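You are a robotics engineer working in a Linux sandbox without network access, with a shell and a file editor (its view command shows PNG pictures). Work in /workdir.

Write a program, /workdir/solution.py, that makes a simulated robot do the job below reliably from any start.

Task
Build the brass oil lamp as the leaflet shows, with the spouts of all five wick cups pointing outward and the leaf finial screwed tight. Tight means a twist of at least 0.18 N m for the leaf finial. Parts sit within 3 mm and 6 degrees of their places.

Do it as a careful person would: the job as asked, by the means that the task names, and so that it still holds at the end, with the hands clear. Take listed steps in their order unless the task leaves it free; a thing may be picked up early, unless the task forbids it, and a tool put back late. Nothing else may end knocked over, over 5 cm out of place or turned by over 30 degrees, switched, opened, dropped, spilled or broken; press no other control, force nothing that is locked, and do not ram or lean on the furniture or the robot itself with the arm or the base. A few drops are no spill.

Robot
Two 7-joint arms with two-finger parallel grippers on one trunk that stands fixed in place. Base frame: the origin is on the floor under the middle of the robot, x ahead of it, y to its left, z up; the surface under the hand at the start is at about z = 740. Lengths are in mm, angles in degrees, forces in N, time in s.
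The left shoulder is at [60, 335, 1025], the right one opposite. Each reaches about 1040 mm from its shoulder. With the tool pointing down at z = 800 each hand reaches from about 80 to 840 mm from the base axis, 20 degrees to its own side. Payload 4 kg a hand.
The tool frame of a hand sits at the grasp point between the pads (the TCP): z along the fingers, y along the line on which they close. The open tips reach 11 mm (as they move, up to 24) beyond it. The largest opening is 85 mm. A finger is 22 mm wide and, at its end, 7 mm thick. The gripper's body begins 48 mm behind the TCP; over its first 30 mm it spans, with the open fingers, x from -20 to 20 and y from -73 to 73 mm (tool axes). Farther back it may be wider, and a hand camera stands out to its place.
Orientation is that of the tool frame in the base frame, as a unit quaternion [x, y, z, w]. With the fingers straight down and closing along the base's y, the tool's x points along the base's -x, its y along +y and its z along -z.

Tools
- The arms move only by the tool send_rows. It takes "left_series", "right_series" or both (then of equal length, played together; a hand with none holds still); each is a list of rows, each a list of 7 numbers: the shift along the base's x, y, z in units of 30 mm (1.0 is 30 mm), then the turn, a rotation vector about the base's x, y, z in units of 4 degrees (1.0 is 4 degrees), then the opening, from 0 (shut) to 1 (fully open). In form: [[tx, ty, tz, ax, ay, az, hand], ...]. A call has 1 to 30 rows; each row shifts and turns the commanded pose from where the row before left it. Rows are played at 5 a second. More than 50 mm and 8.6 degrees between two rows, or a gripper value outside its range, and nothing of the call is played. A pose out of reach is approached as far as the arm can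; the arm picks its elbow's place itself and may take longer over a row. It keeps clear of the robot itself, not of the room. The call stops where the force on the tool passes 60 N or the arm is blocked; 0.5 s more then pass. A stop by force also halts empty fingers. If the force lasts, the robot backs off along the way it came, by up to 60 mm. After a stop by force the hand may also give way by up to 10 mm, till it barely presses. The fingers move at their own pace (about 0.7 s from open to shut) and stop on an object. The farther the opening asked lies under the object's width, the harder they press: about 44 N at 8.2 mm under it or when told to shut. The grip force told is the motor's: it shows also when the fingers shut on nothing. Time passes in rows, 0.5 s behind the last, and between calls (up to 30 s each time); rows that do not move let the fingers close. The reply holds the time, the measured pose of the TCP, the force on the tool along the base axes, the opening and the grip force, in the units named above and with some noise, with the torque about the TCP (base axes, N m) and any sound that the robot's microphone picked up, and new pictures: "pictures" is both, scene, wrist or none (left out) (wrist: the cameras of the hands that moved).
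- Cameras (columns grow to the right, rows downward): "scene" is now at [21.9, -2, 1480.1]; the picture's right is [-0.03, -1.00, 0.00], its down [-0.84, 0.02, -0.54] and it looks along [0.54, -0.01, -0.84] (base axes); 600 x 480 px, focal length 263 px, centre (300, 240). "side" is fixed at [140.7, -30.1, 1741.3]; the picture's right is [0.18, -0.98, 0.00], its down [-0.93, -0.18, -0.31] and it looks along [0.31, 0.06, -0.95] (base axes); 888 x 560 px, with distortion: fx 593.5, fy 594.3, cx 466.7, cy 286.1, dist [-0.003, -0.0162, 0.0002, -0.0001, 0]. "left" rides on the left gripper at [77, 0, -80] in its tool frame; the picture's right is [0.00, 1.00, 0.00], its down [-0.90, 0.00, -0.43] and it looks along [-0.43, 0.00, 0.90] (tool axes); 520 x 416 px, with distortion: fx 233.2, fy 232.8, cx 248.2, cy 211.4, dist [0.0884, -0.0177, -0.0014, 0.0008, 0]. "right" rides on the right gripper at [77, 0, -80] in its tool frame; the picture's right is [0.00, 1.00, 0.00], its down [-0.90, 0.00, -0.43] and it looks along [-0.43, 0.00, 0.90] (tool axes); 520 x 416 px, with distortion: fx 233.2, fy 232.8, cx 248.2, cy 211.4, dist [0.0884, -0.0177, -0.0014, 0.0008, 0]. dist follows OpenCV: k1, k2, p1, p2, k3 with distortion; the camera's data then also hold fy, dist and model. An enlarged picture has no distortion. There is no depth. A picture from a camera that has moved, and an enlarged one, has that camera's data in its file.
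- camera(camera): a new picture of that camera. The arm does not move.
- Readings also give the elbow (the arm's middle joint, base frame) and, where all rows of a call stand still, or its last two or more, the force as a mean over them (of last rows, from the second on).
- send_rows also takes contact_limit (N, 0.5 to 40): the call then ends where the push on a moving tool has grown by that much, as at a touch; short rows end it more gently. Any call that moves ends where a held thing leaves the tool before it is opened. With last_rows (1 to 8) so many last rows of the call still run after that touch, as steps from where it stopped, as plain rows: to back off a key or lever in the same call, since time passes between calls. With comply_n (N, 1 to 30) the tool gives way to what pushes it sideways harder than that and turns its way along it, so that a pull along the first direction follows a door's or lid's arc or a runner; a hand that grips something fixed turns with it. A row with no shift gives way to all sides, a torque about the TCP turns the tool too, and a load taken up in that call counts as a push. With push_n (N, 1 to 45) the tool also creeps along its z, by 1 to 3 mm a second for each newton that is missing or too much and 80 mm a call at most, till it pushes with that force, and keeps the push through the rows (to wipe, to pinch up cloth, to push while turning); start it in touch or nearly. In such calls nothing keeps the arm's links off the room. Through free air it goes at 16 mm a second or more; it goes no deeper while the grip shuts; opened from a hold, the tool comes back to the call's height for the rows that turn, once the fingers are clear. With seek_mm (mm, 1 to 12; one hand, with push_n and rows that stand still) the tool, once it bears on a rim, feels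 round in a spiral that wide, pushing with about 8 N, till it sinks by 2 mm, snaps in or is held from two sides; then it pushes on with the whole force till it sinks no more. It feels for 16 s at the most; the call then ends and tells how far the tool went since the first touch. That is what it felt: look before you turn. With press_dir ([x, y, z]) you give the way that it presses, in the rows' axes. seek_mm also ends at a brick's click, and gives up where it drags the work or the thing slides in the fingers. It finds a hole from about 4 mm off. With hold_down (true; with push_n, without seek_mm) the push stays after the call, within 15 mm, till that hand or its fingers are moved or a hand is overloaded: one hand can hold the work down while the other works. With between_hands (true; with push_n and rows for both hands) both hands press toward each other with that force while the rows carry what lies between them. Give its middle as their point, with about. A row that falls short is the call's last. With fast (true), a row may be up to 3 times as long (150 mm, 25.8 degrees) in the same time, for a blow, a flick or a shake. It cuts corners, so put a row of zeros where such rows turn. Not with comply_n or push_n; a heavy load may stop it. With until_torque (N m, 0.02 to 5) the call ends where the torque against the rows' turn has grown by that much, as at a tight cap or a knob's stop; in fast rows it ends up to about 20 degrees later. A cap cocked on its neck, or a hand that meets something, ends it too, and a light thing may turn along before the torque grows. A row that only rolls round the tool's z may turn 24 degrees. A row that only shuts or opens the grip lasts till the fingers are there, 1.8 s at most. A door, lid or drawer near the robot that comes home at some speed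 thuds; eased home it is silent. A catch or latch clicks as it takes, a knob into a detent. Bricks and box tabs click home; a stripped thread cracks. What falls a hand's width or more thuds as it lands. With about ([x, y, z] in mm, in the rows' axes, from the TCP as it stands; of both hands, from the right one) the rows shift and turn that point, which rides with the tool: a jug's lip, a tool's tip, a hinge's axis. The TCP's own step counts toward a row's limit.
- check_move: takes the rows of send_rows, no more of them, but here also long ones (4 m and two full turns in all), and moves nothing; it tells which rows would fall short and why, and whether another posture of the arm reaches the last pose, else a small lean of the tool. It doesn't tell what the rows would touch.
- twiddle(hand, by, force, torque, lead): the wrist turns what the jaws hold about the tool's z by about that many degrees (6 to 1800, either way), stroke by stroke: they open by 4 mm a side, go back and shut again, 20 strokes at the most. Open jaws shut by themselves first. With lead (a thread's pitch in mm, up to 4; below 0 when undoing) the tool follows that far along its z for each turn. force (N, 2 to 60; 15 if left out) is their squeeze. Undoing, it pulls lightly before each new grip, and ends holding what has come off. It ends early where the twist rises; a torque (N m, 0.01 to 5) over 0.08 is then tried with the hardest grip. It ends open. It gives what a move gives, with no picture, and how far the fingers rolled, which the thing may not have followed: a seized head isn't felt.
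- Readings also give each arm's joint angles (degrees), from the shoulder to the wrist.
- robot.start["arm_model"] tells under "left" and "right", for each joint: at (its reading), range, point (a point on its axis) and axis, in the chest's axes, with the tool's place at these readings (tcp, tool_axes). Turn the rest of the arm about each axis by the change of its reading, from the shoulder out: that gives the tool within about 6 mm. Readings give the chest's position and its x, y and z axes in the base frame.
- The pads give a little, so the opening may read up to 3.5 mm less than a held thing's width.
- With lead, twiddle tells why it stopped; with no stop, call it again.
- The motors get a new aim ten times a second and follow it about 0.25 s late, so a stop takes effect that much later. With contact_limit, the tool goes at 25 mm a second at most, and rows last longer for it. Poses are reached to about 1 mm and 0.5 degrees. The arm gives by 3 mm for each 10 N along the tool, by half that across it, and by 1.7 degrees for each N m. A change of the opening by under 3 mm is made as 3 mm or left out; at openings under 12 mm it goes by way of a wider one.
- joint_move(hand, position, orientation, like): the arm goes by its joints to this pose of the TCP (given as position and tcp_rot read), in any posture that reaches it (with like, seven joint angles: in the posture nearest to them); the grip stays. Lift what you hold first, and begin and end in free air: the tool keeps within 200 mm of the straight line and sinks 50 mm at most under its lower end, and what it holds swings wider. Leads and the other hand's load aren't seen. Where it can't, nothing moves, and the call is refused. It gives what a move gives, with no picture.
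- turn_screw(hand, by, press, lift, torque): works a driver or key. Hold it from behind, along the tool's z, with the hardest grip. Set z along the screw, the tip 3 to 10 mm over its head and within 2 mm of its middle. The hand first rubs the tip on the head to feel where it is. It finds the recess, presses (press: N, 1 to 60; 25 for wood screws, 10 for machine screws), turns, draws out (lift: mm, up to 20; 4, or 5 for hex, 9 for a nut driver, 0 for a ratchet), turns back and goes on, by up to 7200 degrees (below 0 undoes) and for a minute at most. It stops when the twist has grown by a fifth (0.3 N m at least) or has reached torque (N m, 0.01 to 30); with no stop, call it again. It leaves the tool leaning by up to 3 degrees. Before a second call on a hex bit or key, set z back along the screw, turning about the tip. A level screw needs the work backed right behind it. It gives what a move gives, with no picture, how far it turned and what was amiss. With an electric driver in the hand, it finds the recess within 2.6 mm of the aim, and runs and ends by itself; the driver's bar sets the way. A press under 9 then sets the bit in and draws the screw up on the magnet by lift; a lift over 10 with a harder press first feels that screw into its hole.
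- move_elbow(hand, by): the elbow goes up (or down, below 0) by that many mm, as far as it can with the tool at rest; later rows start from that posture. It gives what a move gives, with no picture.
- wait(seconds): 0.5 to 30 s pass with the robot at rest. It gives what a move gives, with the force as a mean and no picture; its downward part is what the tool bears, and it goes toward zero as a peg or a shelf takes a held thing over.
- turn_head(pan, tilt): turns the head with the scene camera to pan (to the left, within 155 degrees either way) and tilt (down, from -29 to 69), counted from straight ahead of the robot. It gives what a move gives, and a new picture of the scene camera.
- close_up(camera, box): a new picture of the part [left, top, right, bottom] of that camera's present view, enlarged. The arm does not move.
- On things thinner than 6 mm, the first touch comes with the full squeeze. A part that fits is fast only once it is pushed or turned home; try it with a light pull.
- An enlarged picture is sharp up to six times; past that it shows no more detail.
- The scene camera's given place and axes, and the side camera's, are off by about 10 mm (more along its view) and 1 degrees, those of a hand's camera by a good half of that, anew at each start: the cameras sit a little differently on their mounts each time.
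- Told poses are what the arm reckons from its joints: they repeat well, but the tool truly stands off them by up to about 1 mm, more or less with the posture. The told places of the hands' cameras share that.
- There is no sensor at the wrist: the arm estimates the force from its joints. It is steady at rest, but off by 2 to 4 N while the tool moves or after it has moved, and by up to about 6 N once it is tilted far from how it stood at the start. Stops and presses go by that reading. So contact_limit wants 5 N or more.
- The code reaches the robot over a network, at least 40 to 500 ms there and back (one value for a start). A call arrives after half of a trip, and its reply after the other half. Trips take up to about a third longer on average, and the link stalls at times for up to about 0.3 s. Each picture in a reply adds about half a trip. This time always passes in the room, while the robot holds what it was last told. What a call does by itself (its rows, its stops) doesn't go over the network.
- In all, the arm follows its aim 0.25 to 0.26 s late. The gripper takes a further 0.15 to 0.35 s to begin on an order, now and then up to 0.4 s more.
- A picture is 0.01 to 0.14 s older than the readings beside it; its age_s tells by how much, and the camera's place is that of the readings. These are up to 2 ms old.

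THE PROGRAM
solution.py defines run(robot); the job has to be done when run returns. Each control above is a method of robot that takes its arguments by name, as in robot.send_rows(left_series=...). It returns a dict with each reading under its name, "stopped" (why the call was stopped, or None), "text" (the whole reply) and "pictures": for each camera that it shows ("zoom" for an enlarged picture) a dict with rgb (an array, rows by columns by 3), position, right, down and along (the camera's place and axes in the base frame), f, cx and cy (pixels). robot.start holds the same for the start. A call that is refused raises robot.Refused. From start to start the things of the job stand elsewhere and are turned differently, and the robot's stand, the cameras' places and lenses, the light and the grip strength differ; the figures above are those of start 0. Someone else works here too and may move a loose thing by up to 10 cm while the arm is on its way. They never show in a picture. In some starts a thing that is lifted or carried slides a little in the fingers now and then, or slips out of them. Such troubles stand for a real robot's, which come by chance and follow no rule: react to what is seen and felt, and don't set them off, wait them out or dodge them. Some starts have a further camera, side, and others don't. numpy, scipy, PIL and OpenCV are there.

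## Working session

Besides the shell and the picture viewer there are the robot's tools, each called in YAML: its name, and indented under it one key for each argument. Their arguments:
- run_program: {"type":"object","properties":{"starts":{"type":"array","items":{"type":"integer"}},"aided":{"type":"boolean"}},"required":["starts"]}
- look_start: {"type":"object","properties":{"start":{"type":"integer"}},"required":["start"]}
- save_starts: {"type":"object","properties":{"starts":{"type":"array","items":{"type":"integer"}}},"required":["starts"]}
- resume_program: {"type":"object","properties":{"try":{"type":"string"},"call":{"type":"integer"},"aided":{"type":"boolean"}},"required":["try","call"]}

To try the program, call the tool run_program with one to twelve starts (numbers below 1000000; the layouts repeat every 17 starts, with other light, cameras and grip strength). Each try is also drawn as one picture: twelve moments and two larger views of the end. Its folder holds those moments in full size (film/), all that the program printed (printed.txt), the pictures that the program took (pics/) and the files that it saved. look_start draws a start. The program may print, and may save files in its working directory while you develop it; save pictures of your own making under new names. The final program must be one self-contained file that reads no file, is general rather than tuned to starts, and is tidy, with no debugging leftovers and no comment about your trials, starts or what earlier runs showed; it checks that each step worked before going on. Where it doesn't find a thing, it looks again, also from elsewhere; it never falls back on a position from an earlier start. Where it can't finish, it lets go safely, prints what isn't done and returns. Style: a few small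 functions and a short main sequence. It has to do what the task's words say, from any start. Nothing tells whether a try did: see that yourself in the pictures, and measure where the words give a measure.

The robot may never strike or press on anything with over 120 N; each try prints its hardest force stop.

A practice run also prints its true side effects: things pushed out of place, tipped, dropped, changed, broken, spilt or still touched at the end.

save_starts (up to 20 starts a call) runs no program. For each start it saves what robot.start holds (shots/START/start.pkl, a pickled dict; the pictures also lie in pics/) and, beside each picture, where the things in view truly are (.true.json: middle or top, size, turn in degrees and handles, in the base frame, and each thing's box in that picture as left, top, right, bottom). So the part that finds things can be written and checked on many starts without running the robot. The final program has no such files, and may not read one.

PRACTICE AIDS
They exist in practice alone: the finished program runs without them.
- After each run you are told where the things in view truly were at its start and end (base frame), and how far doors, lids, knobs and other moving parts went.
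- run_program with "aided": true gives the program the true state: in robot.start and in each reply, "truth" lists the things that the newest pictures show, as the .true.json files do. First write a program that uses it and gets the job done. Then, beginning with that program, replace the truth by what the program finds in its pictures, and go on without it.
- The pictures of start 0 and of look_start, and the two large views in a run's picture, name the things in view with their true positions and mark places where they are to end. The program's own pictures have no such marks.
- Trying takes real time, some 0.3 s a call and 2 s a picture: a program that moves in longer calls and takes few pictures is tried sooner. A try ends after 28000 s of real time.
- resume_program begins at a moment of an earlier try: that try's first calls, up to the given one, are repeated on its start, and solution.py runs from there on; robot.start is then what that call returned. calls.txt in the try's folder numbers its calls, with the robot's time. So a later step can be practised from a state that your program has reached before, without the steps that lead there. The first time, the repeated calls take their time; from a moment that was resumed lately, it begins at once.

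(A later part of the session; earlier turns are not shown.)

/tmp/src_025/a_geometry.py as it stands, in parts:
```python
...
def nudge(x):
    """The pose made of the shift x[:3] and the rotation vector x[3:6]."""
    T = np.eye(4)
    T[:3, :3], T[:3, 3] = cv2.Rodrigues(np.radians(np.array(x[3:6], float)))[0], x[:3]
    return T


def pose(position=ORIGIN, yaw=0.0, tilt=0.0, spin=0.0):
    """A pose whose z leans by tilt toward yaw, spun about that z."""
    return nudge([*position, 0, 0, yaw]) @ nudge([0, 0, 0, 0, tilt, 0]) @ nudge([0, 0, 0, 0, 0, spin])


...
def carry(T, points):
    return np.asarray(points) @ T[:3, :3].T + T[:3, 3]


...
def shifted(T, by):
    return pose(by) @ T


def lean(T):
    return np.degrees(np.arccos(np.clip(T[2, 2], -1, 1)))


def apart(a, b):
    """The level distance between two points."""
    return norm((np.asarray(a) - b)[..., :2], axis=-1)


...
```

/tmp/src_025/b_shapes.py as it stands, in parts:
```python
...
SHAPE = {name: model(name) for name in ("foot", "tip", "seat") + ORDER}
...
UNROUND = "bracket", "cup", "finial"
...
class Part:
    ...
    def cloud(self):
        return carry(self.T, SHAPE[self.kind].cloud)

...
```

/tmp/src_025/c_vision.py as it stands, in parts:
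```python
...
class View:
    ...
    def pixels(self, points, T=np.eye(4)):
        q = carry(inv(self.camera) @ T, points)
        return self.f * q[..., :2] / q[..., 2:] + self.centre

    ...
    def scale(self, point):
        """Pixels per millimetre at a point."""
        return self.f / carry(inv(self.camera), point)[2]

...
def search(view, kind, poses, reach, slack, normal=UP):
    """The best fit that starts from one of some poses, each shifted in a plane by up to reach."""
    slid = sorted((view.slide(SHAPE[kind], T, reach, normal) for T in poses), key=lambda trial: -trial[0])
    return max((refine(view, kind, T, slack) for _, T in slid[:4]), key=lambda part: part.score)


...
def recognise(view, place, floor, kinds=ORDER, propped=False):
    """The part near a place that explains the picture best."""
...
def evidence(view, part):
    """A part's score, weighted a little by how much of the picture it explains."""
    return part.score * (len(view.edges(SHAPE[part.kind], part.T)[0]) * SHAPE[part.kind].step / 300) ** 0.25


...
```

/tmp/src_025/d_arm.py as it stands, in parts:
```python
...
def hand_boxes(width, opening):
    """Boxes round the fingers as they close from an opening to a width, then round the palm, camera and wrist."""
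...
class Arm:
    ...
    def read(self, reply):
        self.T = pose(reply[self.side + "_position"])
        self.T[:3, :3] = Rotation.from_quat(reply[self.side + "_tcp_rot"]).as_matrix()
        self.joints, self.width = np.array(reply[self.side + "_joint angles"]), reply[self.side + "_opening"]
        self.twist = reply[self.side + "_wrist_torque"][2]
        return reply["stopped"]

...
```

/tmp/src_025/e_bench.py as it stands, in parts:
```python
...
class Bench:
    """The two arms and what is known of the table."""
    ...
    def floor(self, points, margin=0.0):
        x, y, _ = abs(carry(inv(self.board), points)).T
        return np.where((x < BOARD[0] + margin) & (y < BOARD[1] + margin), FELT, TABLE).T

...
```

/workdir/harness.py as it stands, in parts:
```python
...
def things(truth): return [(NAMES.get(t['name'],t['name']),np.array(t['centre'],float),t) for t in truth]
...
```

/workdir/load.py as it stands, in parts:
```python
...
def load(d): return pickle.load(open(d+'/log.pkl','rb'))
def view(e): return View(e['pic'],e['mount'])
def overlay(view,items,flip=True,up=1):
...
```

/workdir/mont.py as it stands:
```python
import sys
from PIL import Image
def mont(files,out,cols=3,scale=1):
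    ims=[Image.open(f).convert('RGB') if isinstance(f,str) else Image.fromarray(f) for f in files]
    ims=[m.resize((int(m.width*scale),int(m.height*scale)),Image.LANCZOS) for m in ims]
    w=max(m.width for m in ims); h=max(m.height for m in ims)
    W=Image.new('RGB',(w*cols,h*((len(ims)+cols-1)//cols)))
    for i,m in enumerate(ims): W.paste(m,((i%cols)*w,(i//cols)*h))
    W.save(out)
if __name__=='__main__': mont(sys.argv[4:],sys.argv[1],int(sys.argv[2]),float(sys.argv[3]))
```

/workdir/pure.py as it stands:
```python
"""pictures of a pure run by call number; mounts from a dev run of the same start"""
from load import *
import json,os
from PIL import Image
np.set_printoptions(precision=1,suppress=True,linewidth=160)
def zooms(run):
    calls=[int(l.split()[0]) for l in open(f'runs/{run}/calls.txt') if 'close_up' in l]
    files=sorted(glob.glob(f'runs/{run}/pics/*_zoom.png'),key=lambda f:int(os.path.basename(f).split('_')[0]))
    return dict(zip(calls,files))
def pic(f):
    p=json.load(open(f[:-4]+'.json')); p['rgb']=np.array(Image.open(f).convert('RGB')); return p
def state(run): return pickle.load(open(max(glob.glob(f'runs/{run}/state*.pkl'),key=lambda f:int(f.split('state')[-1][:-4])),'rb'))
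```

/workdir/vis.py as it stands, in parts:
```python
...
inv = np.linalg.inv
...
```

View /workdir/pics/ov.png

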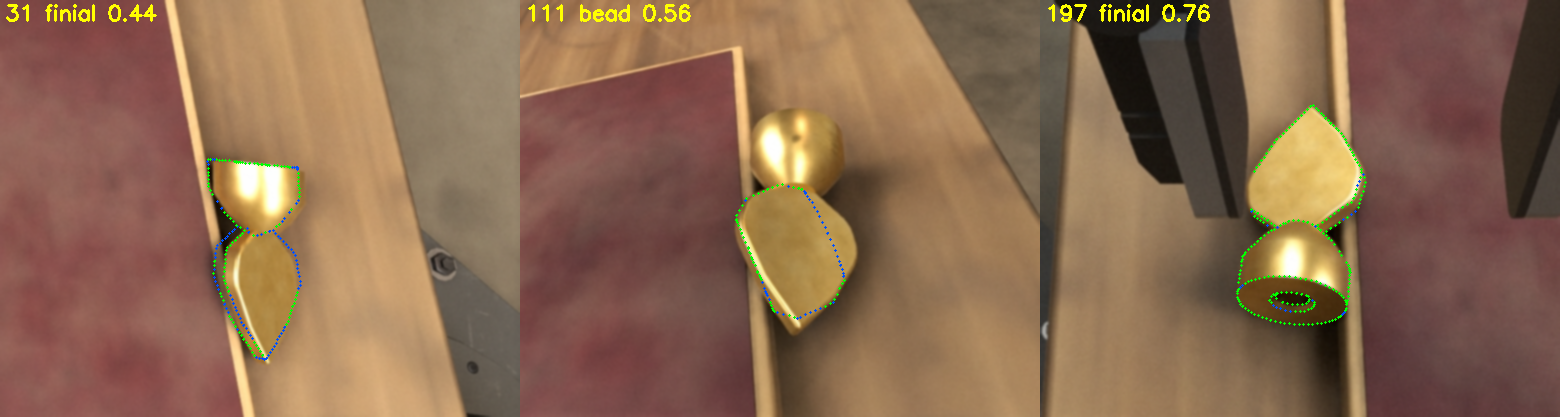

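```bash
cd /workdir; cat > t14.py <<'EOF'
import os; os.environ['OMP_NUM_THREADS']=os.environ['OPENBLAS_NUM_THREADS']='1'
from load import *
import time,sys
cv2.setNumThreads(1)
def V(e):
    v=view(e); v.fingers=e['T'],hand_boxes(max(e['width']-3,4.5),e['width'])[:6]; return v
def polish(view,part):
    pivot=pose(SHAPE[part.kind].middle)
    turns=[(15,0,0),(-15,0,0),(0,15,0),(0,-15,0)]+[(0,0,s) for s in ((-45,-30,-15,0,15,30,45) if part.kind in UNROUND else [0])]
    turns=[pivot@nudge([0,0,0,*t])@inv(pivot) for t in turns]
    for _ in range(4):
        if part.score>0.7: break
        trial=search(view,part.kind,[shifted(part.T@t,d*view.camera[:3,2]) for t in turns for d in (-6,0,6)],4,(3,3,3,6,6,6),view.camera[:3,2])
        if trial.score<part.score+0.03: break
        part=trial
    return part
def job(d):
    L=load(d)['log']; out=[]
    for i,e in enumerate(L):
        ks={f[0] for f in e['fits']}
        if not(e['radius']==65 and e['fits'] or len(e['fits'])>=12 and e['width']>15 and not ks&{'seat','tip','foot'} and e['radius'] in [max(s.radius,s.height/2)+25 for s in SHAPE.values()]): continue
        v=V(e); parts=sorted((Part(*f) for f in e['fits']),key=lambda p:-evidence(v,p)); old=parts[0]; t=time.time()
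        firsts={}
        for p in parts: firsts.setdefault(p.kind,p)
        new=max((polish(v,p) for p in list(firsts.values())[:2]),key=lambda p:evidence(v,p)) if 0.25<old.score<0.7 else old
        th=[x for x in harness.things(e['truth'] or []) if x[0] not in('board','leaflet')]
        def judge(p):
            if not th: return 'none',0,0
            k,c,tt=min(th,key=lambda x:norm(v.pixels(x[1])-v.pixels(p.middle)))
            if norm(v.pixels(c)-v.pixels(p.middle))/v.scale(p.middle)>18: return 'none',0,0
            return k+'/%d'%tt['tilt'],float(norm(c-p.middle)),float(abs(lean(p.T)-tt['tilt']))
        out.append((d[5:],i,e['radius']==65,[(p.kind,p.score,*judge(p)) for p in (old,new)],time.time()-t))
    return out
if __name__=='__main__':
    import multiprocessing as mp
    ds=[d for d in sorted(glob.glob('runs/02[2346]*')) if os.path.exists(d+'/log.pkl')]
    R=sum(mp.Pool(2,maxtasksperchild=1).map(job,ds,1),[]); pickle.dump(R,open('/tmp/t14.pkl','wb')); print(len(R),np.mean([r[4] for r in R]))
EOF
time python3 t14.py; cat > t15.py <<'EOF'
import pickle,numpy as np
R=pickle.load(open('/tmp/t14.pkl','rb'))
for ex in (True,False):
  for j,name in enumerate(('old','new')):
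    good,bad,false=[],[],[]
    for d,i,e,ps,t in R:
        if e!=ex: continue
        k,s,tk,dp,dt=ps[j]
        (false if tk.split('/')[0]!=k else good if dt<8 and dp<(9 if k in('cup','bracket') else 5) else bad).append(s)
    bins=[0,.3,.35,.42,.45,.5,.55,.6,.7,1]
    print('explore' if ex else 'locate',name,'good',np.histogram(good,bins)[0],'bad',np.histogram(bad,bins)[0],'false',np.histogram(false,bins)[0])
for d,i,e,ps,t in R:
    k,s,tk,dp,dt=ps[1]
    if s>0.42 and (tk.split('/')[0]!=k or dt>=8 or dp>=(9 if k in('cup','bracket') else 5)): print(d,i,e,' -> '.join(f'{k} {s:.2f} {tk} {dp:.0f}mm {dt:.0f}deg' for k,s,tk,dp,dt in ps))
EOF
python3 t15.py
```

```text
2045 0.10183915485671213
explore old good [  0   0   0   2   1   5  18  87 390] bad [13 13  7  4  1  0  3  2  6] false [866 139  91   6   3   5   0   0   0]
explore new good [  0   0   0   0   0   5  17  91 406] bad [ 7  2  3  3  4  0  2  2 11] false [824 126  91  22  13   9  11  13   0]
locate old good [  0   0   0   0   2   3   9  96 269] bad [0 0 1 0 0 0 0 0 2] false [0 0 0 0 0 0 1 0 0]
locate new good [  0   0   0   0   1   3  10  97 270] bad [0 0 0 0 0 0 0 0 2] false [0 0 0 0 0 0 0 0 0]
022_start51 26 True tall 0.35 none 0mm 0deg -> tall 0.62 none 0mm 0deg
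022_start51 28 True tall 0.34 none 0mm 0deg -> tall 0.62 none 0mm 0deg
022_start51 69 True cup 0.36 none 0mm 0deg -> tall 0.63 none 0mm 0deg
022_start51 71 True tall 0.36 none 0mm 0deg -> tall 0.61 none 0mm 0deg
022_start51 111 True tall 0.37 none 0mm 0deg -> tall 0.63 none 0mm 0deg
022_start51 112 True tall 0.34 none 0mm 0deg -> tall 0.64 none 0mm 0deg
022_start51 172 True tall 0.36 none 0mm 0deg -> tall 0.63 none 0mm 0deg
022_start51 173 True tall 0.35 none 0mm 0deg -> tall 0.64 none 0mm 0deg
022_start52 20 True tall 0.38 none 0mm 0deg -> tall 0.63 none 0mm 0deg
022_start52 23 True tall 0.34 none 0mm 0deg -> tall 0.62 none 0mm 0deg
022_start55 12 True cup 0.33 none 0mm 0deg -> bead 0.46 none 0mm 0deg
022_start55 43 True cup 0.31 cup/0 20mm 59deg -> cup 0.43 cup/0 13mm 50deg
022_start55 45 True finial 0.31 none 0mm 0deg -> finial 0.45 none 0mm 0deg
022_start55 53 True cup 0.36 none 0mm 0deg -> bead 0.49 none 0mm 0deg
022_start55 57 True bead 0.46 short/109 10mm 101deg -> bead 0.46 short/109 10mm 101deg
022_start55 97 True finial 0.38 none 0mm 0deg -> finial 0.43 none 0mm 0deg
022_start55 100 True finial 0.51 none 0mm 0deg -> finial 0.51 none 0mm 0deg
022_start55 106 True cup 0.29 none 0mm 0deg -> bead 0.51 none 0mm 0deg
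022_start55 128 True cup 0.33 cup/0 17mm 58deg -> cup 0.42 cup/0 13mm 49deg
022_start55 230 True bead 0.53 none 0mm 0deg -> bead 0.53 none 0mm 0deg
022_start55 265 True cup 0.30 none 0mm 0deg -> bead 0.49 none 0mm 0deg
022_start55 304 True finial 0.38 none 0mm 0deg -> finial 0.43 none 0mm 0deg
022_start55 346 True tall 0.28 none 0mm 0deg -> tall 0.55 none 0mm 0deg
023_start55 50 True finial 0.44 none 0mm 0deg -> finial 0.44 none 0mm 0deg
023_start55 51 True finial 0.36 none 0mm 0deg -> finial 0.47 none 0mm 0deg
023_start55 83 True cup 0.33 cup/0 17mm 59deg -> cup 0.45 cup/0 12mm 49deg
023_start55 87 True finial 0.47 none 0mm 0deg -> finial 0.47 none 0mm 0deg
023_start55 168 True finial 0.48 none 0mm 0deg -> finial 0.48 none 0mm 0deg
023_start56 19 True bead 0.43 none 0mm 0deg -> bead 0.43 none 0mm 0deg
023_start56 23 True tall 0.37 none 0mm 0deg -> tall 0.62 none 0mm 0deg
023_start57 21 True cup 0.36 none 0mm 0deg -> tall 0.56 none 0mm 0deg
023_start57 22 True cup 0.30 none 0mm 0deg -> bead 0.43 none 0mm 0deg
023_start57 32 True short 0.39 none 0mm 0deg -> cup 0.43 none 0mm 0deg
023_start57 99 True bead 0.43 none 0mm 0deg -> bead 0.43 none 0mm 0deg
023_start57 106 True cup 0.39 none 0mm 0deg -> cup 0.45 none 0mm 0deg
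023_start57 107 True cup 0.38 none 0mm 0deg -> cup 0.44 none 0mm 0deg
023_start58 32 True cup 0.33 cup/0 10mm 61deg -> cup 0.46 cup/0 6mm 47deg
023_start58 84 True cup 0.34 cup/0 7mm 63deg -> cup 0.46 cup/0 6mm 49deg
023_start59 26 True cup 0.31 none 0mm 0deg -> tall 0.57 none 0mm 0deg
023_start59 27 True bead 0.42 none 0mm 0deg -> bead 0.45 none 0mm 0deg
023_start59 29 True cup 0.33 none 0mm 0deg -> cup 0.53 none 0mm 0deg
023_start59 30 True bead 0.43 none 0mm 0deg -> bead 0.43 none 0mm 0deg
023_start59 113 True cup 0.29 none 0mm 0deg -> tall 0.58 none 0mm 0deg
023_start59 116 True bead 0.43 none 0mm 0deg -> bead 0.43 none 0mm 0deg
023_start59 117 True cup 0.36 none 0mm 0deg -> short 0.57 none 0mm 0deg
023_start59 143 True finial 0.37 none 0mm 0deg -> bead 0.45 none 0mm 0deg
023_start59 151 True cup 0.36 none 0mm 0deg -> tall 0.57 none 0mm 0deg
023_start59 152 True bead 0.39 none 0mm 0deg -> bead 0.44 none 0mm 0deg
023_start59 174 True bead 0.53 none 0mm 0deg -> bead 0.53 none 0mm 0deg
023_start59 194 True cup 0.31 none 0mm 0deg -> bead 0.52 none 0mm 0deg
023_start59 198 True cup 0.36 none 0mm 0deg -> cup 0.47 none 0mm 0deg
023_start59 199 True cup 0.28 none 0mm 0deg -> tall 0.57 none 0mm 0deg
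023_start59 200 True cup 0.31 none 0mm 0deg -> tall 0.55 none 0mm 0deg
023_start59 202 True cup 0.31 none 0mm 0deg -> short 0.49 none 0mm 0deg
023_start59 203 True bead 0.38 none 0mm 0deg -> bead 0.44 none 0mm 0deg
023_start59 224 True bead 0.54 none 0mm 0deg -> bead 0.54 none 0mm 0deg
023_start60 11 True bead 0.30 none 0mm 0deg -> bead 0.42 none 0mm 0deg
024_start59 26 True bead 0.39 none 0mm 0deg -> bead 0.45 none 0mm 0deg
024_start61 30 True bead 0.40 none 0mm 0deg -> bead 0.43 none 0mm 0deg
024_start61 102 True bead 0.42 none 0mm 0deg -> bead 0.42 none 0mm 0deg
024_start62 24 True cup 0.82 cup/0 5mm 8deg -> cup 0.82 cup/0 5mm 8deg
024_start62 59 True cup 0.41 cup/0 9mm 65deg -> cup 0.44 cup/0 9mm 63deg
024_start62 74 False cup 0.85 cup/0 12mm 1deg -> cup 0.85 cup/0 12mm 1deg
024_start63 18 True tall 0.51 foot/0 88mm 174deg -> tall 0.60 foot/0 91mm 174deg
024_start63 24 True tall 0.37 none 0mm 0deg -> tall 0.66 none 0mm 0deg
024_start63 98 True tall 0.36 none 0mm 0deg -> tall 0.66 none 0mm 0deg
024_start64 9 True cup 0.29 cup/0 15mm 64deg -> cup 0.56 cup/0 6mm 14deg
024_start64 10 True finial 0.37 none 0mm 0deg -> cup 0.79 cup/0 3mm 37deg
024_start64 20 True cup 0.86 cup/0 9mm 0deg -> cup 0.86 cup/0 9mm 0deg
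024_start64 33 True finial 0.74 finial/102 8mm 2deg -> finial 0.74 finial/102 8mm 2deg
024_start64 45 True cup 0.37 cup/0 9mm 59deg -> cup 0.79 cup/0 5mm 44deg
024_start64 78 True cup 0.29 cup/0 13mm 57deg -> cup 0.48 cup/0 7mm 35deg
024_start64 79 True cup 0.35 cup/0 15mm 59deg -> cup 0.78 cup/0 5mm 44deg
024_start64 105 False cup 0.76 cup/34 8mm 13deg -> cup 0.76 cup/34 8mm 13deg
024_start64 163 True finial 0.61 finial/0 6mm 1deg -> finial 0.61 finial/0 6mm 1deg
024_start65 15 True bead 0.41 none 0mm 0deg -> bead 0.45 none 0mm 0deg
024_start65 22 True cup 0.36 none 0mm 0deg -> short 0.56 none 0mm 0deg
024_start66 24 True cup 0.82 cup/0 5mm 9deg -> cup 0.82 cup/0 5mm 9deg
024_start66 63 True cup 0.38 cup/0 17mm 65deg -> cup 0.58 cup/0 10mm 26deg
024_start67 120 True tall 0.39 none 0mm 0deg -> tall 0.54 none 0mm 0deg
026_start71 27 True bead 0.41 finial/95 7mm 6deg -> bead 0.46 finial/95 6mm 21deg
026_start75 32 True finial 0.76 finial/102 5mm 2deg -> finial 0.76 finial/102 5mm 2deg
026_start76 24 True tall 0.38 none 0mm 0deg -> tall 0.55 none 0mm 0deg
026_start76 26 True bead 0.38 none 0mm 0deg -> bead 0.44 none 0mm 0deg
026_start76 94 True finial 0.32 none 0mm 0deg -> finial 0.42 none 0mm 0deg
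026_start76 98 True tall 0.31 none 0mm 0deg -> tall 0.59 none 0mm 0deg
026_start77 9 True bead 0.28 none 0mm 0deg -> bead 0.44 none 0mm 0deg
026_start78 17 True cup 0.36 cup/0 9mm 61deg -> cup 0.72 cup/0 6mm 43deg
026_start78 104 True cup 0.36 cup/0 11mm 62deg -> cup 0.69 cup/0 6mm 45deg
026_start79 10 True bead 0.30 none 0mm 0deg -> bead 0.43 none 0mm 0deg
026_start79 20 True cup 0.42 cup/0 7mm 61deg -> cup 0.79 cup/0 1mm 31deg
026_start79 21 True cup 0.78 cup/0 5mm 9deg -> cup 0.78 cup/0 5mm 9deg
real	2m12.059s
user	4m6.403s
sys	0m2.848s
```

```bash
cd /workdir; cat > t16.py <<'EOF'
from t14 import *
ims=[]
for d,i in (('024_start64',10),('026_start78',17),('026_start79',20),('022_start51',26),('023_start59',117),('022_start55',106)):
    e=load('runs/'+d)['log'][i]; v=V(e); parts=sorted((Part(*f) for f in e['fits']),key=lambda p:-evidence(v,p)); firsts={}
    for p in parts: firsts.setdefault(p.kind,p)
    p=max((polish(v,p) for p in list(firsts.values())[:2]),key=lambda p:evidence(v,p))
    im=overlay(v,[(SHAPE[p.kind],p.T)]); cv2.putText(im,f"{d[-2:]} {i} {p.kind} {p.score:.2f} low{p.cloud[:,2].min():.0f} l{lean(p.T):.0f}",(5,20),0,.7,(255,255,0),2); ims.append(im)
    print(e['point'],[(k,c,t['tilt']) for k,c,t in harness.things(e['truth']) if apart(c,p.middle)<40])
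mont(ims,'pics/ov.png',3)
EOF
python3 t16.py
```

```text
[324.05159536 452.41625023 762.        ] [('cup', array([355., 453., 765.]), 0)]
[374.18061215 120.60038294 762.        ] [('cup', array([372.,  97., 765.]), 0)]
[537.75117199 -25.33102254 762.        ] [('cup', array([514., -27., 765.]), 0)]
[ 759.02394622 -172.11898586  762.        ] []
[848.92190441 -14.13228514 762.        ] []
[835.4076687  264.08942495 762.        ] []
```

View /workdir/pics/ov.png

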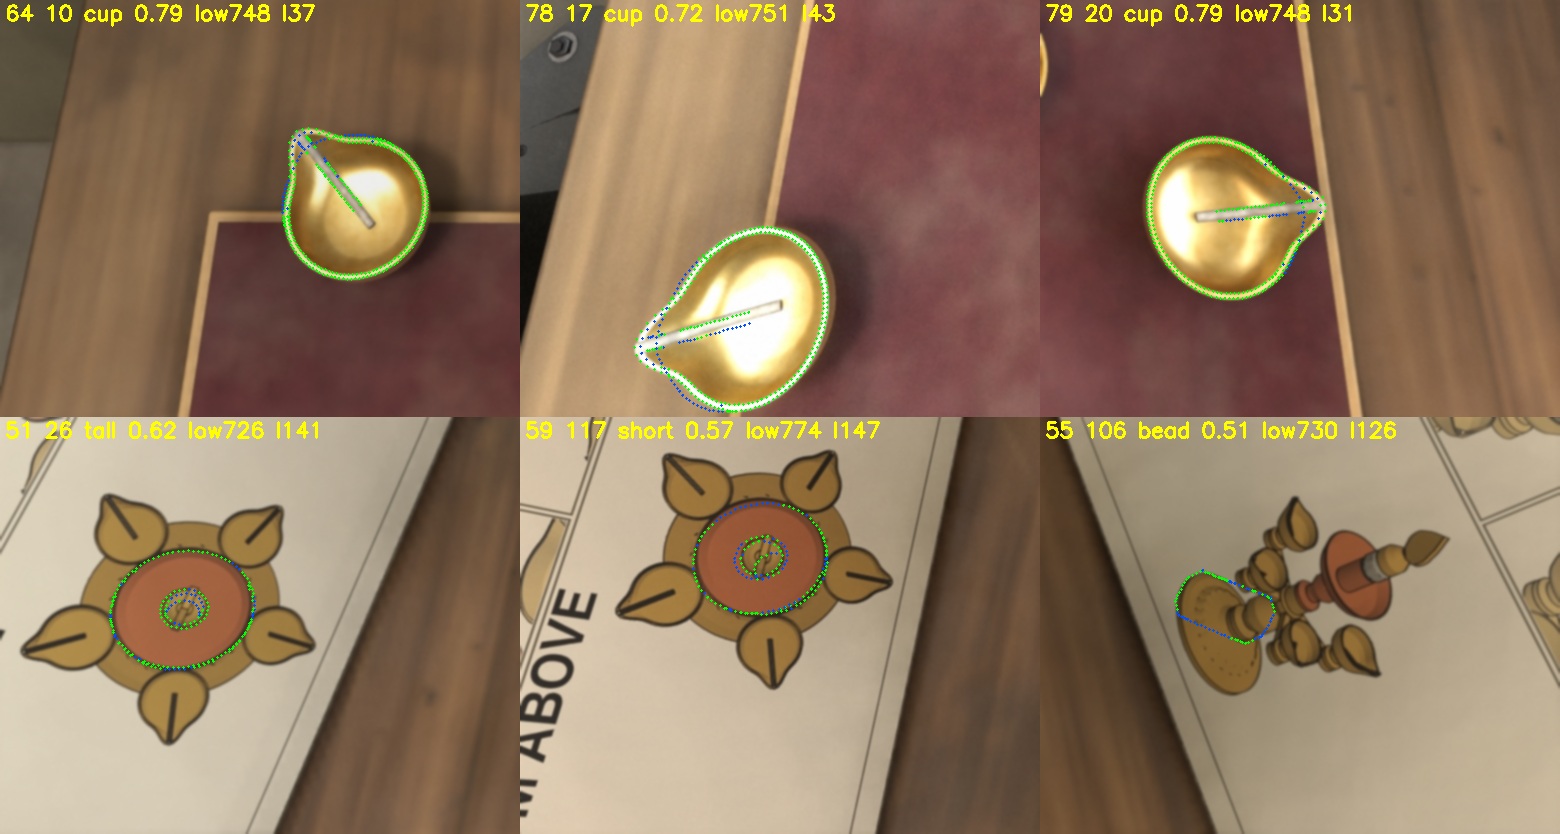

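```bash
cd /workdir; cat > t14.py <<'EOF'
import os; os.environ['OMP_NUM_THREADS']=os.environ['OPENBLAS_NUM_THREADS']='1'
from pure import *
import time,sys
cv2.setNumThreads(1)
def V(e):
    v=view(e); v.fingers=e['T'],hand_boxes(max(e['width']-3,4.5),e['width'])[:6]; return v
def job(d):
    L=load(d)['log']; out=[]; st=state(d[5:]); b=Bench.__new__(Bench); b.board=st['board']
    for i,e in enumerate(L):
        ks={f[0] for f in e['fits']}
        if not(e['radius']==65 and e['fits'] or len(e['fits'])>=12 and e['width']>15 and not ks&{'seat','tip','foot'} and e['radius'] in [max(s.radius,s.height/2)+25 for s in SHAPE.values()]): continue
        beyond,aside,_=carry(inv(st['board']@st['leaflet']),e['point'])
        if beyond>0 and abs(aside)<280: continue
        v=V(e); parts=sorted((Part(*f) for f in e['fits']),key=lambda p:-evidence(v,p)); old=parts[0]; t=time.time()
        new=old
        if 0.33<old.score<0.58:
            floors={float(b.floor(old.middle,m)) for m in (-20,20)}
            new=max([old]+[recognise(v,old.middle,f,[old.kind],True) for f in floors],key=lambda p:evidence(v,p))
        th=[x for x in harness.things(e['truth'] or []) if x[0] not in('board','leaflet')]
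        def judge(p):
            if not th: return 'none',0,0
            k,c,tt=min(th,key=lambda x:norm(v.pixels(x[1])-v.pixels(p.middle)))
            if norm(v.pixels(c)-v.pixels(p.middle))/v.scale(p.middle)>18: return 'none',0,0
            return k+'/%d'%tt['tilt'],float(norm(c-p.middle)),float(abs(lean(p.T)-tt['tilt']))
        out.append((d[5:],i,e['radius']==65,[(p.kind,p.score,*judge(p)) for p in (old,new)],time.time()-t))
    return out
if __name__=='__main__':
    import multiprocessing as mp
    ds=[d for d in sorted(glob.glob('runs/02[2346]*')) if glob.glob(d+'/state*.pkl')]
    R=sum(mp.Pool(2,maxtasksperchild=1).map(job,ds,1),[]); pickle.dump(R,open('/tmp/t14.pkl','wb')); print(len(R),np.mean([r[4] for r in R]))
EOF
time python3 t14.py; cat >> t15.py <<'EOF'
print()
for d,i,e,ps,t in R:
    if ps[1][1]>ps[0][1]+0.05 and ps[1][2].startswith(ps[1][0]): print(d,i,e,' -> '.join(f'{k} {s:.2f} {tk} {dp:.0f}mm {dt:.0f}deg' for k,s,tk,dp,dt in ps))
EOF
python3 t15.py
```

```text
1929 0.15176379526137318
explore old good [  0   0   0   2   1   5  18  87 390] bad [13 13  7  4  1  0  3  2  6] false [849  95  45   2   1   2   0   0   0]
explore new good [  0   0   0   0   0   4  17  92 408] bad [13  5  0  0  1  0  3  2  8] false [849  90  42   3   3   4   1   1   0]
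locate old good [  0   0   0   0   2   3   9  96 269] bad [0 0 1 0 0 0 0 0 2] false [0 0 0 0 0 0 1 0 0]
locate new good [  0   0   0   0   1   4   9  96 270] bad [0 0 0 0 0 0 0 0 2] false [0 0 0 0 0 0 1 0 0]
022_start55 57 True bead 0.46 short/109 10mm 101deg -> bead 0.46 short/109 10mm 101deg
022_start55 230 True bead 0.53 none 0mm 0deg -> bead 0.59 none 0mm 0deg
022_start55 268 True bead 0.42 none 0mm 0deg -> bead 0.43 none 0mm 0deg
022_start55 314 True bracket 0.41 foot/0 84mm 2deg -> bracket 0.45 foot/0 72mm 168deg
023_start56 19 True bead 0.43 none 0mm 0deg -> bead 0.44 none 0mm 0deg
024_start61 102 True bead 0.42 none 0mm 0deg -> bead 0.42 none 0mm 0deg
024_start62 21 True cup 0.40 cup/0 9mm 65deg -> cup 0.83 cup/0 5mm 8deg
024_start62 24 True cup 0.82 cup/0 5mm 8deg -> cup 0.82 cup/0 5mm 8deg
024_start62 74 False cup 0.85 cup/0 12mm 1deg -> cup 0.85 cup/0 12mm 1deg
024_start63 18 True tall 0.51 foot/0 88mm 174deg -> tall 0.52 foot/0 88mm 174deg
024_start63 24 True tall 0.37 none 0mm 0deg -> tall 0.53 none 0mm 0deg
024_start63 98 True tall 0.36 none 0mm 0deg -> tall 0.61 none 0mm 0deg
024_start64 20 True cup 0.86 cup/0 9mm 0deg -> cup 0.86 cup/0 9mm 0deg
024_start64 33 True finial 0.74 finial/102 8mm 2deg -> finial 0.74 finial/102 8mm 2deg
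024_start64 57 True cup 0.62 cup/34 9mm 19deg -> cup 0.62 cup/34 9mm 19deg
024_start64 91 True cup 0.60 cup/34 10mm 21deg -> cup 0.60 cup/34 10mm 21deg
024_start64 105 False cup 0.76 cup/34 8mm 13deg -> cup 0.76 cup/34 8mm 13deg
024_start64 163 True finial 0.61 finial/0 6mm 1deg -> finial 0.61 finial/0 6mm 1deg
024_start66 24 True cup 0.82 cup/0 5mm 9deg -> cup 0.82 cup/0 5mm 9deg
024_start67 120 True tall 0.39 none 0mm 0deg -> tall 0.54 none 0mm 0deg
026_start71 21 True cup 0.58 cup/0 13mm 3deg -> cup 0.58 cup/0 13mm 3deg
026_start71 27 True bead 0.41 finial/95 7mm 6deg -> bead 0.48 finial/95 11mm 25deg
026_start71 31 True finial 0.44 finial/95 5mm 3deg -> finial 0.58 finial/95 8mm 4deg
026_start71 103 True finial 0.45 finial/96 5mm 2deg -> finial 0.48 finial/96 5mm 3deg
026_start71 111 False bead 0.56 finial/96 20mm 4deg -> bead 0.55 finial/96 19mm 4deg
026_start75 32 True finial 0.76 finial/102 5mm 2deg -> finial 0.76 finial/102 5mm 2deg
026_start76 24 True tall 0.38 none 0mm 0deg -> tall 0.51 none 0mm 0deg
026_start79 20 True cup 0.42 cup/0 7mm 61deg -> cup 0.78 cup/0 5mm 9deg
026_start79 21 True cup 0.78 cup/0 5mm 9deg -> cup 0.78 cup/0 5mm 9deg

022_start55 58 True short 0.44 short/109 2mm 12deg -> short 0.81 short/109 2mm 0deg
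022_start55 95 True cup 0.33 cup/0 16mm 60deg -> cup 0.81 cup/0 6mm 1deg
022_start55 128 True cup 0.33 cup/0 17mm 58deg -> cup 0.81 cup/0 5mm 1deg
022_start55 162 True cup 0.33 cup/0 19mm 60deg -> cup 0.82 cup/0 5mm 1deg
022_start55 319 True cup 0.35 cup/90 5mm 23deg -> cup 0.68 cup/90 6mm 0deg
023_start54 31 True finial 0.47 finial/95 6mm 5deg -> finial 0.74 finial/95 1mm 1deg
023_start55 48 True cup 0.33 cup/0 19mm 60deg -> cup 0.82 cup/0 5mm 1deg
023_start55 83 True cup 0.33 cup/0 17mm 59deg -> cup 0.81 cup/0 5mm 1deg
023_start58 84 True cup 0.34 cup/0 7mm 63deg -> cup 0.82 cup/0 5mm 0deg
024_start61 23 True cup 0.56 cup/0 13mm 6deg -> cup 0.80 cup/0 6mm 0deg
024_start62 21 True cup 0.40 cup/0 9mm 65deg -> cup 0.83 cup/0 5mm 8deg
024_start62 59 True cup 0.41 cup/0 9mm 65deg -> cup 0.82 cup/0 5mm 3deg
024_start64 45 True cup 0.37 cup/0 9mm 59deg -> cup 0.89 cup/0 5mm 1deg
024_start64 71 False cup 0.41 cup/34 3mm 12deg -> cup 0.82 cup/34 6mm 0deg
024_start64 79 True cup 0.35 cup/0 15mm 59deg -> cup 0.89 cup/0 5mm 1deg
024_start66 11 True cup 0.34 none 0mm 0deg -> cup 0.85 cup/0 5mm 0deg
024_start66 63 True cup 0.38 cup/0 17mm 65deg -> cup 0.85 cup/0 5mm 1deg
026_start71 31 True finial 0.44 finial/95 5mm 3deg -> finial 0.58 finial/95 8mm 4deg
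026_start71 133 True finial 0.44 finial/96 4mm 3deg -> finial 0.69 finial/96 2mm 1deg
026_start71 162 True finial 0.45 finial/96 4mm 4deg -> finial 0.70 finial/96 2mm 1deg
026_start71 189 True finial 0.46 finial/96 3mm 3deg -> finial 0.73 finial/96 2mm 1deg
026_start75 33 True cup 0.33 cup/0 17mm 65deg -> cup 0.87 cup/0 5mm 0deg
026_start78 17 True cup 0.36 cup/0 9mm 61deg -> cup 0.89 cup/0 5mm 1deg
026_start78 104 True cup 0.36 cup/0 11mm 62deg -> cup 0.88 cup/0 6mm 1deg
026_start79 20 True cup 0.42 cup/0 7mm 61deg -> cup 0.78 cup/0 5mm 9deg
real	2m53.096s
user	5m23.458s
sys	0m2.595s
```

```bash
cd /workdir; for d in runs/02[2346]*; do grep -n -B6 -A4 "slipped out\|does not sit" $d/full.txt 2>/dev/null | grep "#\|Looking\|survey\|down\|seated\|hand\[" | cut -c1-150 | sed "s/^/${d:5:3}_${d:14} /"; done | grep -v "^.*hand\[" | head -120
```

```text
022_51 34- down True 0.8 F[-4.3  1.   5.7]
022_51 36-#223 t450 short/92 rU(35,-57) c17 w27g0
022_51 38:Looking again, as the short baluster slipped out of the fingers.
022_51 40-survey 543.1 MISS cup [382. 121. 765.] t0 MISS cup [382. 122. 831.] t0 MISS cup [ 382.  122. 1007.] t0 cup/0:0.82 cup/0:0.82 cup/0:0.82 MISS cup [5
022_51 41-#281 t543 tall/0 rS(33,33) c8 w35g0
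022_55 37- seated True 0.9 F[-1.1 -0.6  4.6]
022_55 39-#228 t520 bracket/1 lS(33,33) c14 w27g1
022_55 41:Looking again, as the five-armed bracket slipped out of the fingers.
022_55 43-survey 634.6 MISS cup [ 699. -262.  754.] t63 MISS cup [ 699. -262.  819.] t63 MISS cup [ 699. -262. 1012.] t63 MISS cup [ 601. -260. 1008.] t63 BA
022_55 44-#284 t635 bracket/1 lS(-46,-45) c15 w27g2
022_55 46:Looking again, as the five-armed bracket slipped out of the fingers.
022_55 48-survey 755.3 MISS cup [ 699. -262.  754.] t63 MISS cup [ 699. -262.  819.] t63 MISS cup [ 699. -262. 1012.] t63 MISS cup [ 601. -260. 1008.] t63 BA
022_55 49-#339 t755 bracket/1 lS(34,33) c15 w27g2
022_55 51:Looking again, as the five-armed bracket slipped out of the fingers.
022_55 53-survey 873.8 MISS cup [ 699. -262.  754.] t63 MISS cup [ 699. -262.  819.] t63 MISS cup [ 699. -262. 1012.] t63 MISS cup [ 601. -260. 1008.] t63 BA
022_55 54-#392 t874 bracket/2 lS(33,33) c15 w27g2
022_55 82- seated True -0.1 F[-2.1 -1.1  5.5]
022_55 84-#512 t1128 cup/1 rU(0,-0) c3 w42g0
022_55 86:Looking again, as the wick cup slipped out of the fingers.
022_55 89-survey 1422.8 MISS cup [ 699. -262.  754.] t63 MISS cup [ 699. -262.  819.] t63 MISS cup [ 699. -262. 1012.] t63 MISS cup [ 601. -260. 1008.] t63 M
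022_55 90-survey 1655.0 MISS cup [ 699. -262.  754.] t63 MISS cup [ 699. -262.  819.] t63 MISS cup [ 699. -262. 1012.] t63 MISS cup [ 601. -260. 1008.] t63 M
023_55 14-Looking again, as the right hand did not get to its place: stopped in row 5 (right hand): the held thing left the tool; the commanded pose is now t
023_55 16-survey 348.4 cup/2:0.86 cup/1:0.82 cup/65:0.72 sau/0:0.84 bea/1:0.76 sho/0:0.79 cup/0:0.77 bra/1:0.66 cup/1:0.81 fin/94:0.72 tal/90:0.59 []
023_55 18-#139 t348 cup/65 rU(8,-57) c15 w42g2
023_55 20:Looking again, as the wick cup slipped out of the fingers.
023_55 22-survey 485.5 cup/2:0.86 cup/1:0.81 cup/0:0.76 sau/0:0.84 bea/1:0.76 sho/0:0.80 cup/0:0.76 bra/1:0.66 cup/1:0.81 fin/94:0.73 tal/90:0.58 []
023_55 24-#197 t486 tall/90 lL(12,12) c19 w35g0
023_58 29- seated True 0.5 F[0.2 2.7 2.7]
023_58 31-#167 t386 bracket/0 lS(33,33) c10 w27g1
023_58 33:Looking again, as the five-armed bracket slipped out of the fingers.
023_58 35-survey 507.6 sho/0:0.73 fin/1:0.53 cup/0:0.80 cup/1:0.83 cup/4:0.87 sau/22:0.83 cup/3:0.91 bra/0:0.65 cup/0:0.82 bea/37:0.75 []
023_58 37-#227 t508 bracket/0 lS(33,33) c12 w27g1
023_59 79- seated True 1.0 F[-2.2  0.7  4.4]
023_59 81-#365 t853 bead/0 lS(24,24) c14 w27g5
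023_59 83:Looking again, as the fluted bead slipped out of the fingers.
023_59 87-survey 971.2 fin/0:0.61 bea/91:0.43 []
024_59 72- down True 1.2 F[-1.5 -0.2  6.6]
024_59 74-#331 t718 cup/0 lU(0,-0) c5 w42g0
024_59 76:Looking again, as the wick cup slipped out of the fingers.
024_61 73- seated True -0.5 F[-0.2  2.   3.5]
024_61 76-#325 t751 cup/0 rU(-0,-0) c4 w42g0
024_61 78:Looking again, as the wick cup slipped out of the fingers.
024_62 93- seated True 0.1 F[-0.4  1.8  2.3]
024_62 96-#420 t953 cup/1 lS(-12,-12) c17 w42g0
024_62 98:Looking again, as the wick cup slipped out of the fingers.
026_78 45- down True 2.4 F[-4.2  1.2  5.8]
026_78 47-#256 t606 tall/0 lS(33,33) c8 w35g0
026_78 49:Looking again, as the tall baluster slipped out of the fingers.
026_78 51-survey 731.0 tal/0:0.83 cup/0:0.78 sau/0:0.91 cup/2:0.92 fin/0:0.63 bra/0:0.61 cup/0:0.81 sho/0:0.82 cup/2:0.91 cup/1:0.72 bea/0:0.78 []
026_78 53-#313 t731 tall/0 rS(33,33) c8 w35g0
026_79 93- down True 0.8 F[-1.3  1.1  5.2]
026_79 95-#402 t900 cup/0 lS(-0,-0) c2 w42g0
026_79 97:Looking again, as the wick cup slipped out of the fingers.
026_79 149- seated True 0.8 F[-1.2 -1.4  0.6]
026_79 151-#645 t1382 bead/0 lS(0,-0) c14 w27g1
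026_79 153:Looking again, as the fluted bead slipped out of the fingers.
026_79 157-survey 1468.3 fin/1:0.63 bea/179:0.74 []
026_79 162- down True -0.4 F[-0.8  0.1  3.5]
026_79 164-#716 t1525 bead/90 rS(-22,68) c18 w27g0
026_79 166:Looking again, as the fluted bead slipped out of the fingers.
026_79 170-survey 1618.2 bea/179:0.81 fin/1:0.66 []
```

```bash
cd /workdir; cat > slips.py <<'EOF'
import re,glob,sys,os,numpy as np
for d in sorted(sum((glob.glob('runs/'+a+'*') for a in sys.argv[1:]),[])):
    if not os.path.exists(d+'/calls_full.txt'): continue
    txt=open(d+'/calls_full.txt').read().split('--- ')[1:]; prev={}; n={'left':0,'right':0}
    for c in txt:
        for s in ('left','right'):
            m=re.search(s+r'_position: (\[.*?\])',c); o=re.search(s+r'_opening: ([-\d.]+)',c); f=re.search(s+r'_gripper_force: ([-\d.]+)',c)
            if not m: continue
            w,F,p=float(o[1]),float(f[1]),np.array(eval(m[1])).round()
            if s in prev and prev[s][1]>15 and prev[s][0]>3:
                n[s]+=1
                if w<1.5: print(d[5:],c.split()[0],c.split()[1],s,'w',prev[s][0],'call no',n[s],prev[s][2],'->',p,re.findall(r'(?:sound|heard|microphone)[^\n]*',c),re.findall(r'stopped[^\n;]*',c))
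            else: n[s]=0
            prev[s]=w,F,p
EOF
python3 slips.py 022 023 024 026 | cut -c1-260
```

```text
022_start51 237 send_rows right w 24.8 call no 5 [ 585. -104. 1035.] -> [ 584. -104.  849.] ['heard: thud'] ['stopped in row 7 (right hand): the held thing left the tool']
022_start55 65 send_rows right w 26.9 call no 4 [ 421. -145. 1035.] -> [ 422. -145.  963.] ['heard: thud'] ['stopped in row 3 (right hand): the held thing left the tool']
022_start55 240 send_rows left w 26.9 call no 1 [653. 367. 782.] -> [653. 366. 844.] [] ['stopped in row 5 (left hand): the held thing left the tool']
022_start55 293 send_rows left w 26.9 call no 1 [653. 355. 781.] -> [652. 354. 837.] [] ['stopped in row 5 (left hand): the held thing left the tool']
022_start55 348 send_rows left w 26.9 call no 1 [654. 362. 782.] -> [655. 361. 837.] [] ['stopped in row 5 (left hand): the held thing left the tool']
023_start58 178 send_rows left w 25.2 call no 1 [601. 412. 783.] -> [601. 411. 845.] [] ['stopped in row 5 (left hand): the held thing left the tool']
023_start59 377 send_rows left w 25.2 call no 2 [404. 291. 844.] -> [ 404.  290. 1035.] ['heard: thud'] ['stopped in row 7 (left hand): the held thing left the tool']
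024_start59 66 send_rows right w 7.6 call no 2 [695.  17. 948.] -> [627.  52. 962.] [] ['stopped in row 10 (right hand): the held thing left the tool']
026_start78 265 send_rows left w 32.3 call no 1 [646.  94. 786.] -> [646.  94. 852.] [] ['stopped in row 5 (left hand): the held thing left the tool']
026_start79 655 send_rows left w 26.1 call no 1 [349. 446. 776.] -> [348. 446. 841.] [] ['stopped in row 5 (left hand): the held thing left the tool']
026_start79 725 send_rows right w 24.9 call no 1 [493. -16. 777.] -> [493. -16. 834.] [] ['stopped in row 5 (right hand): the held thing left the tool']
```

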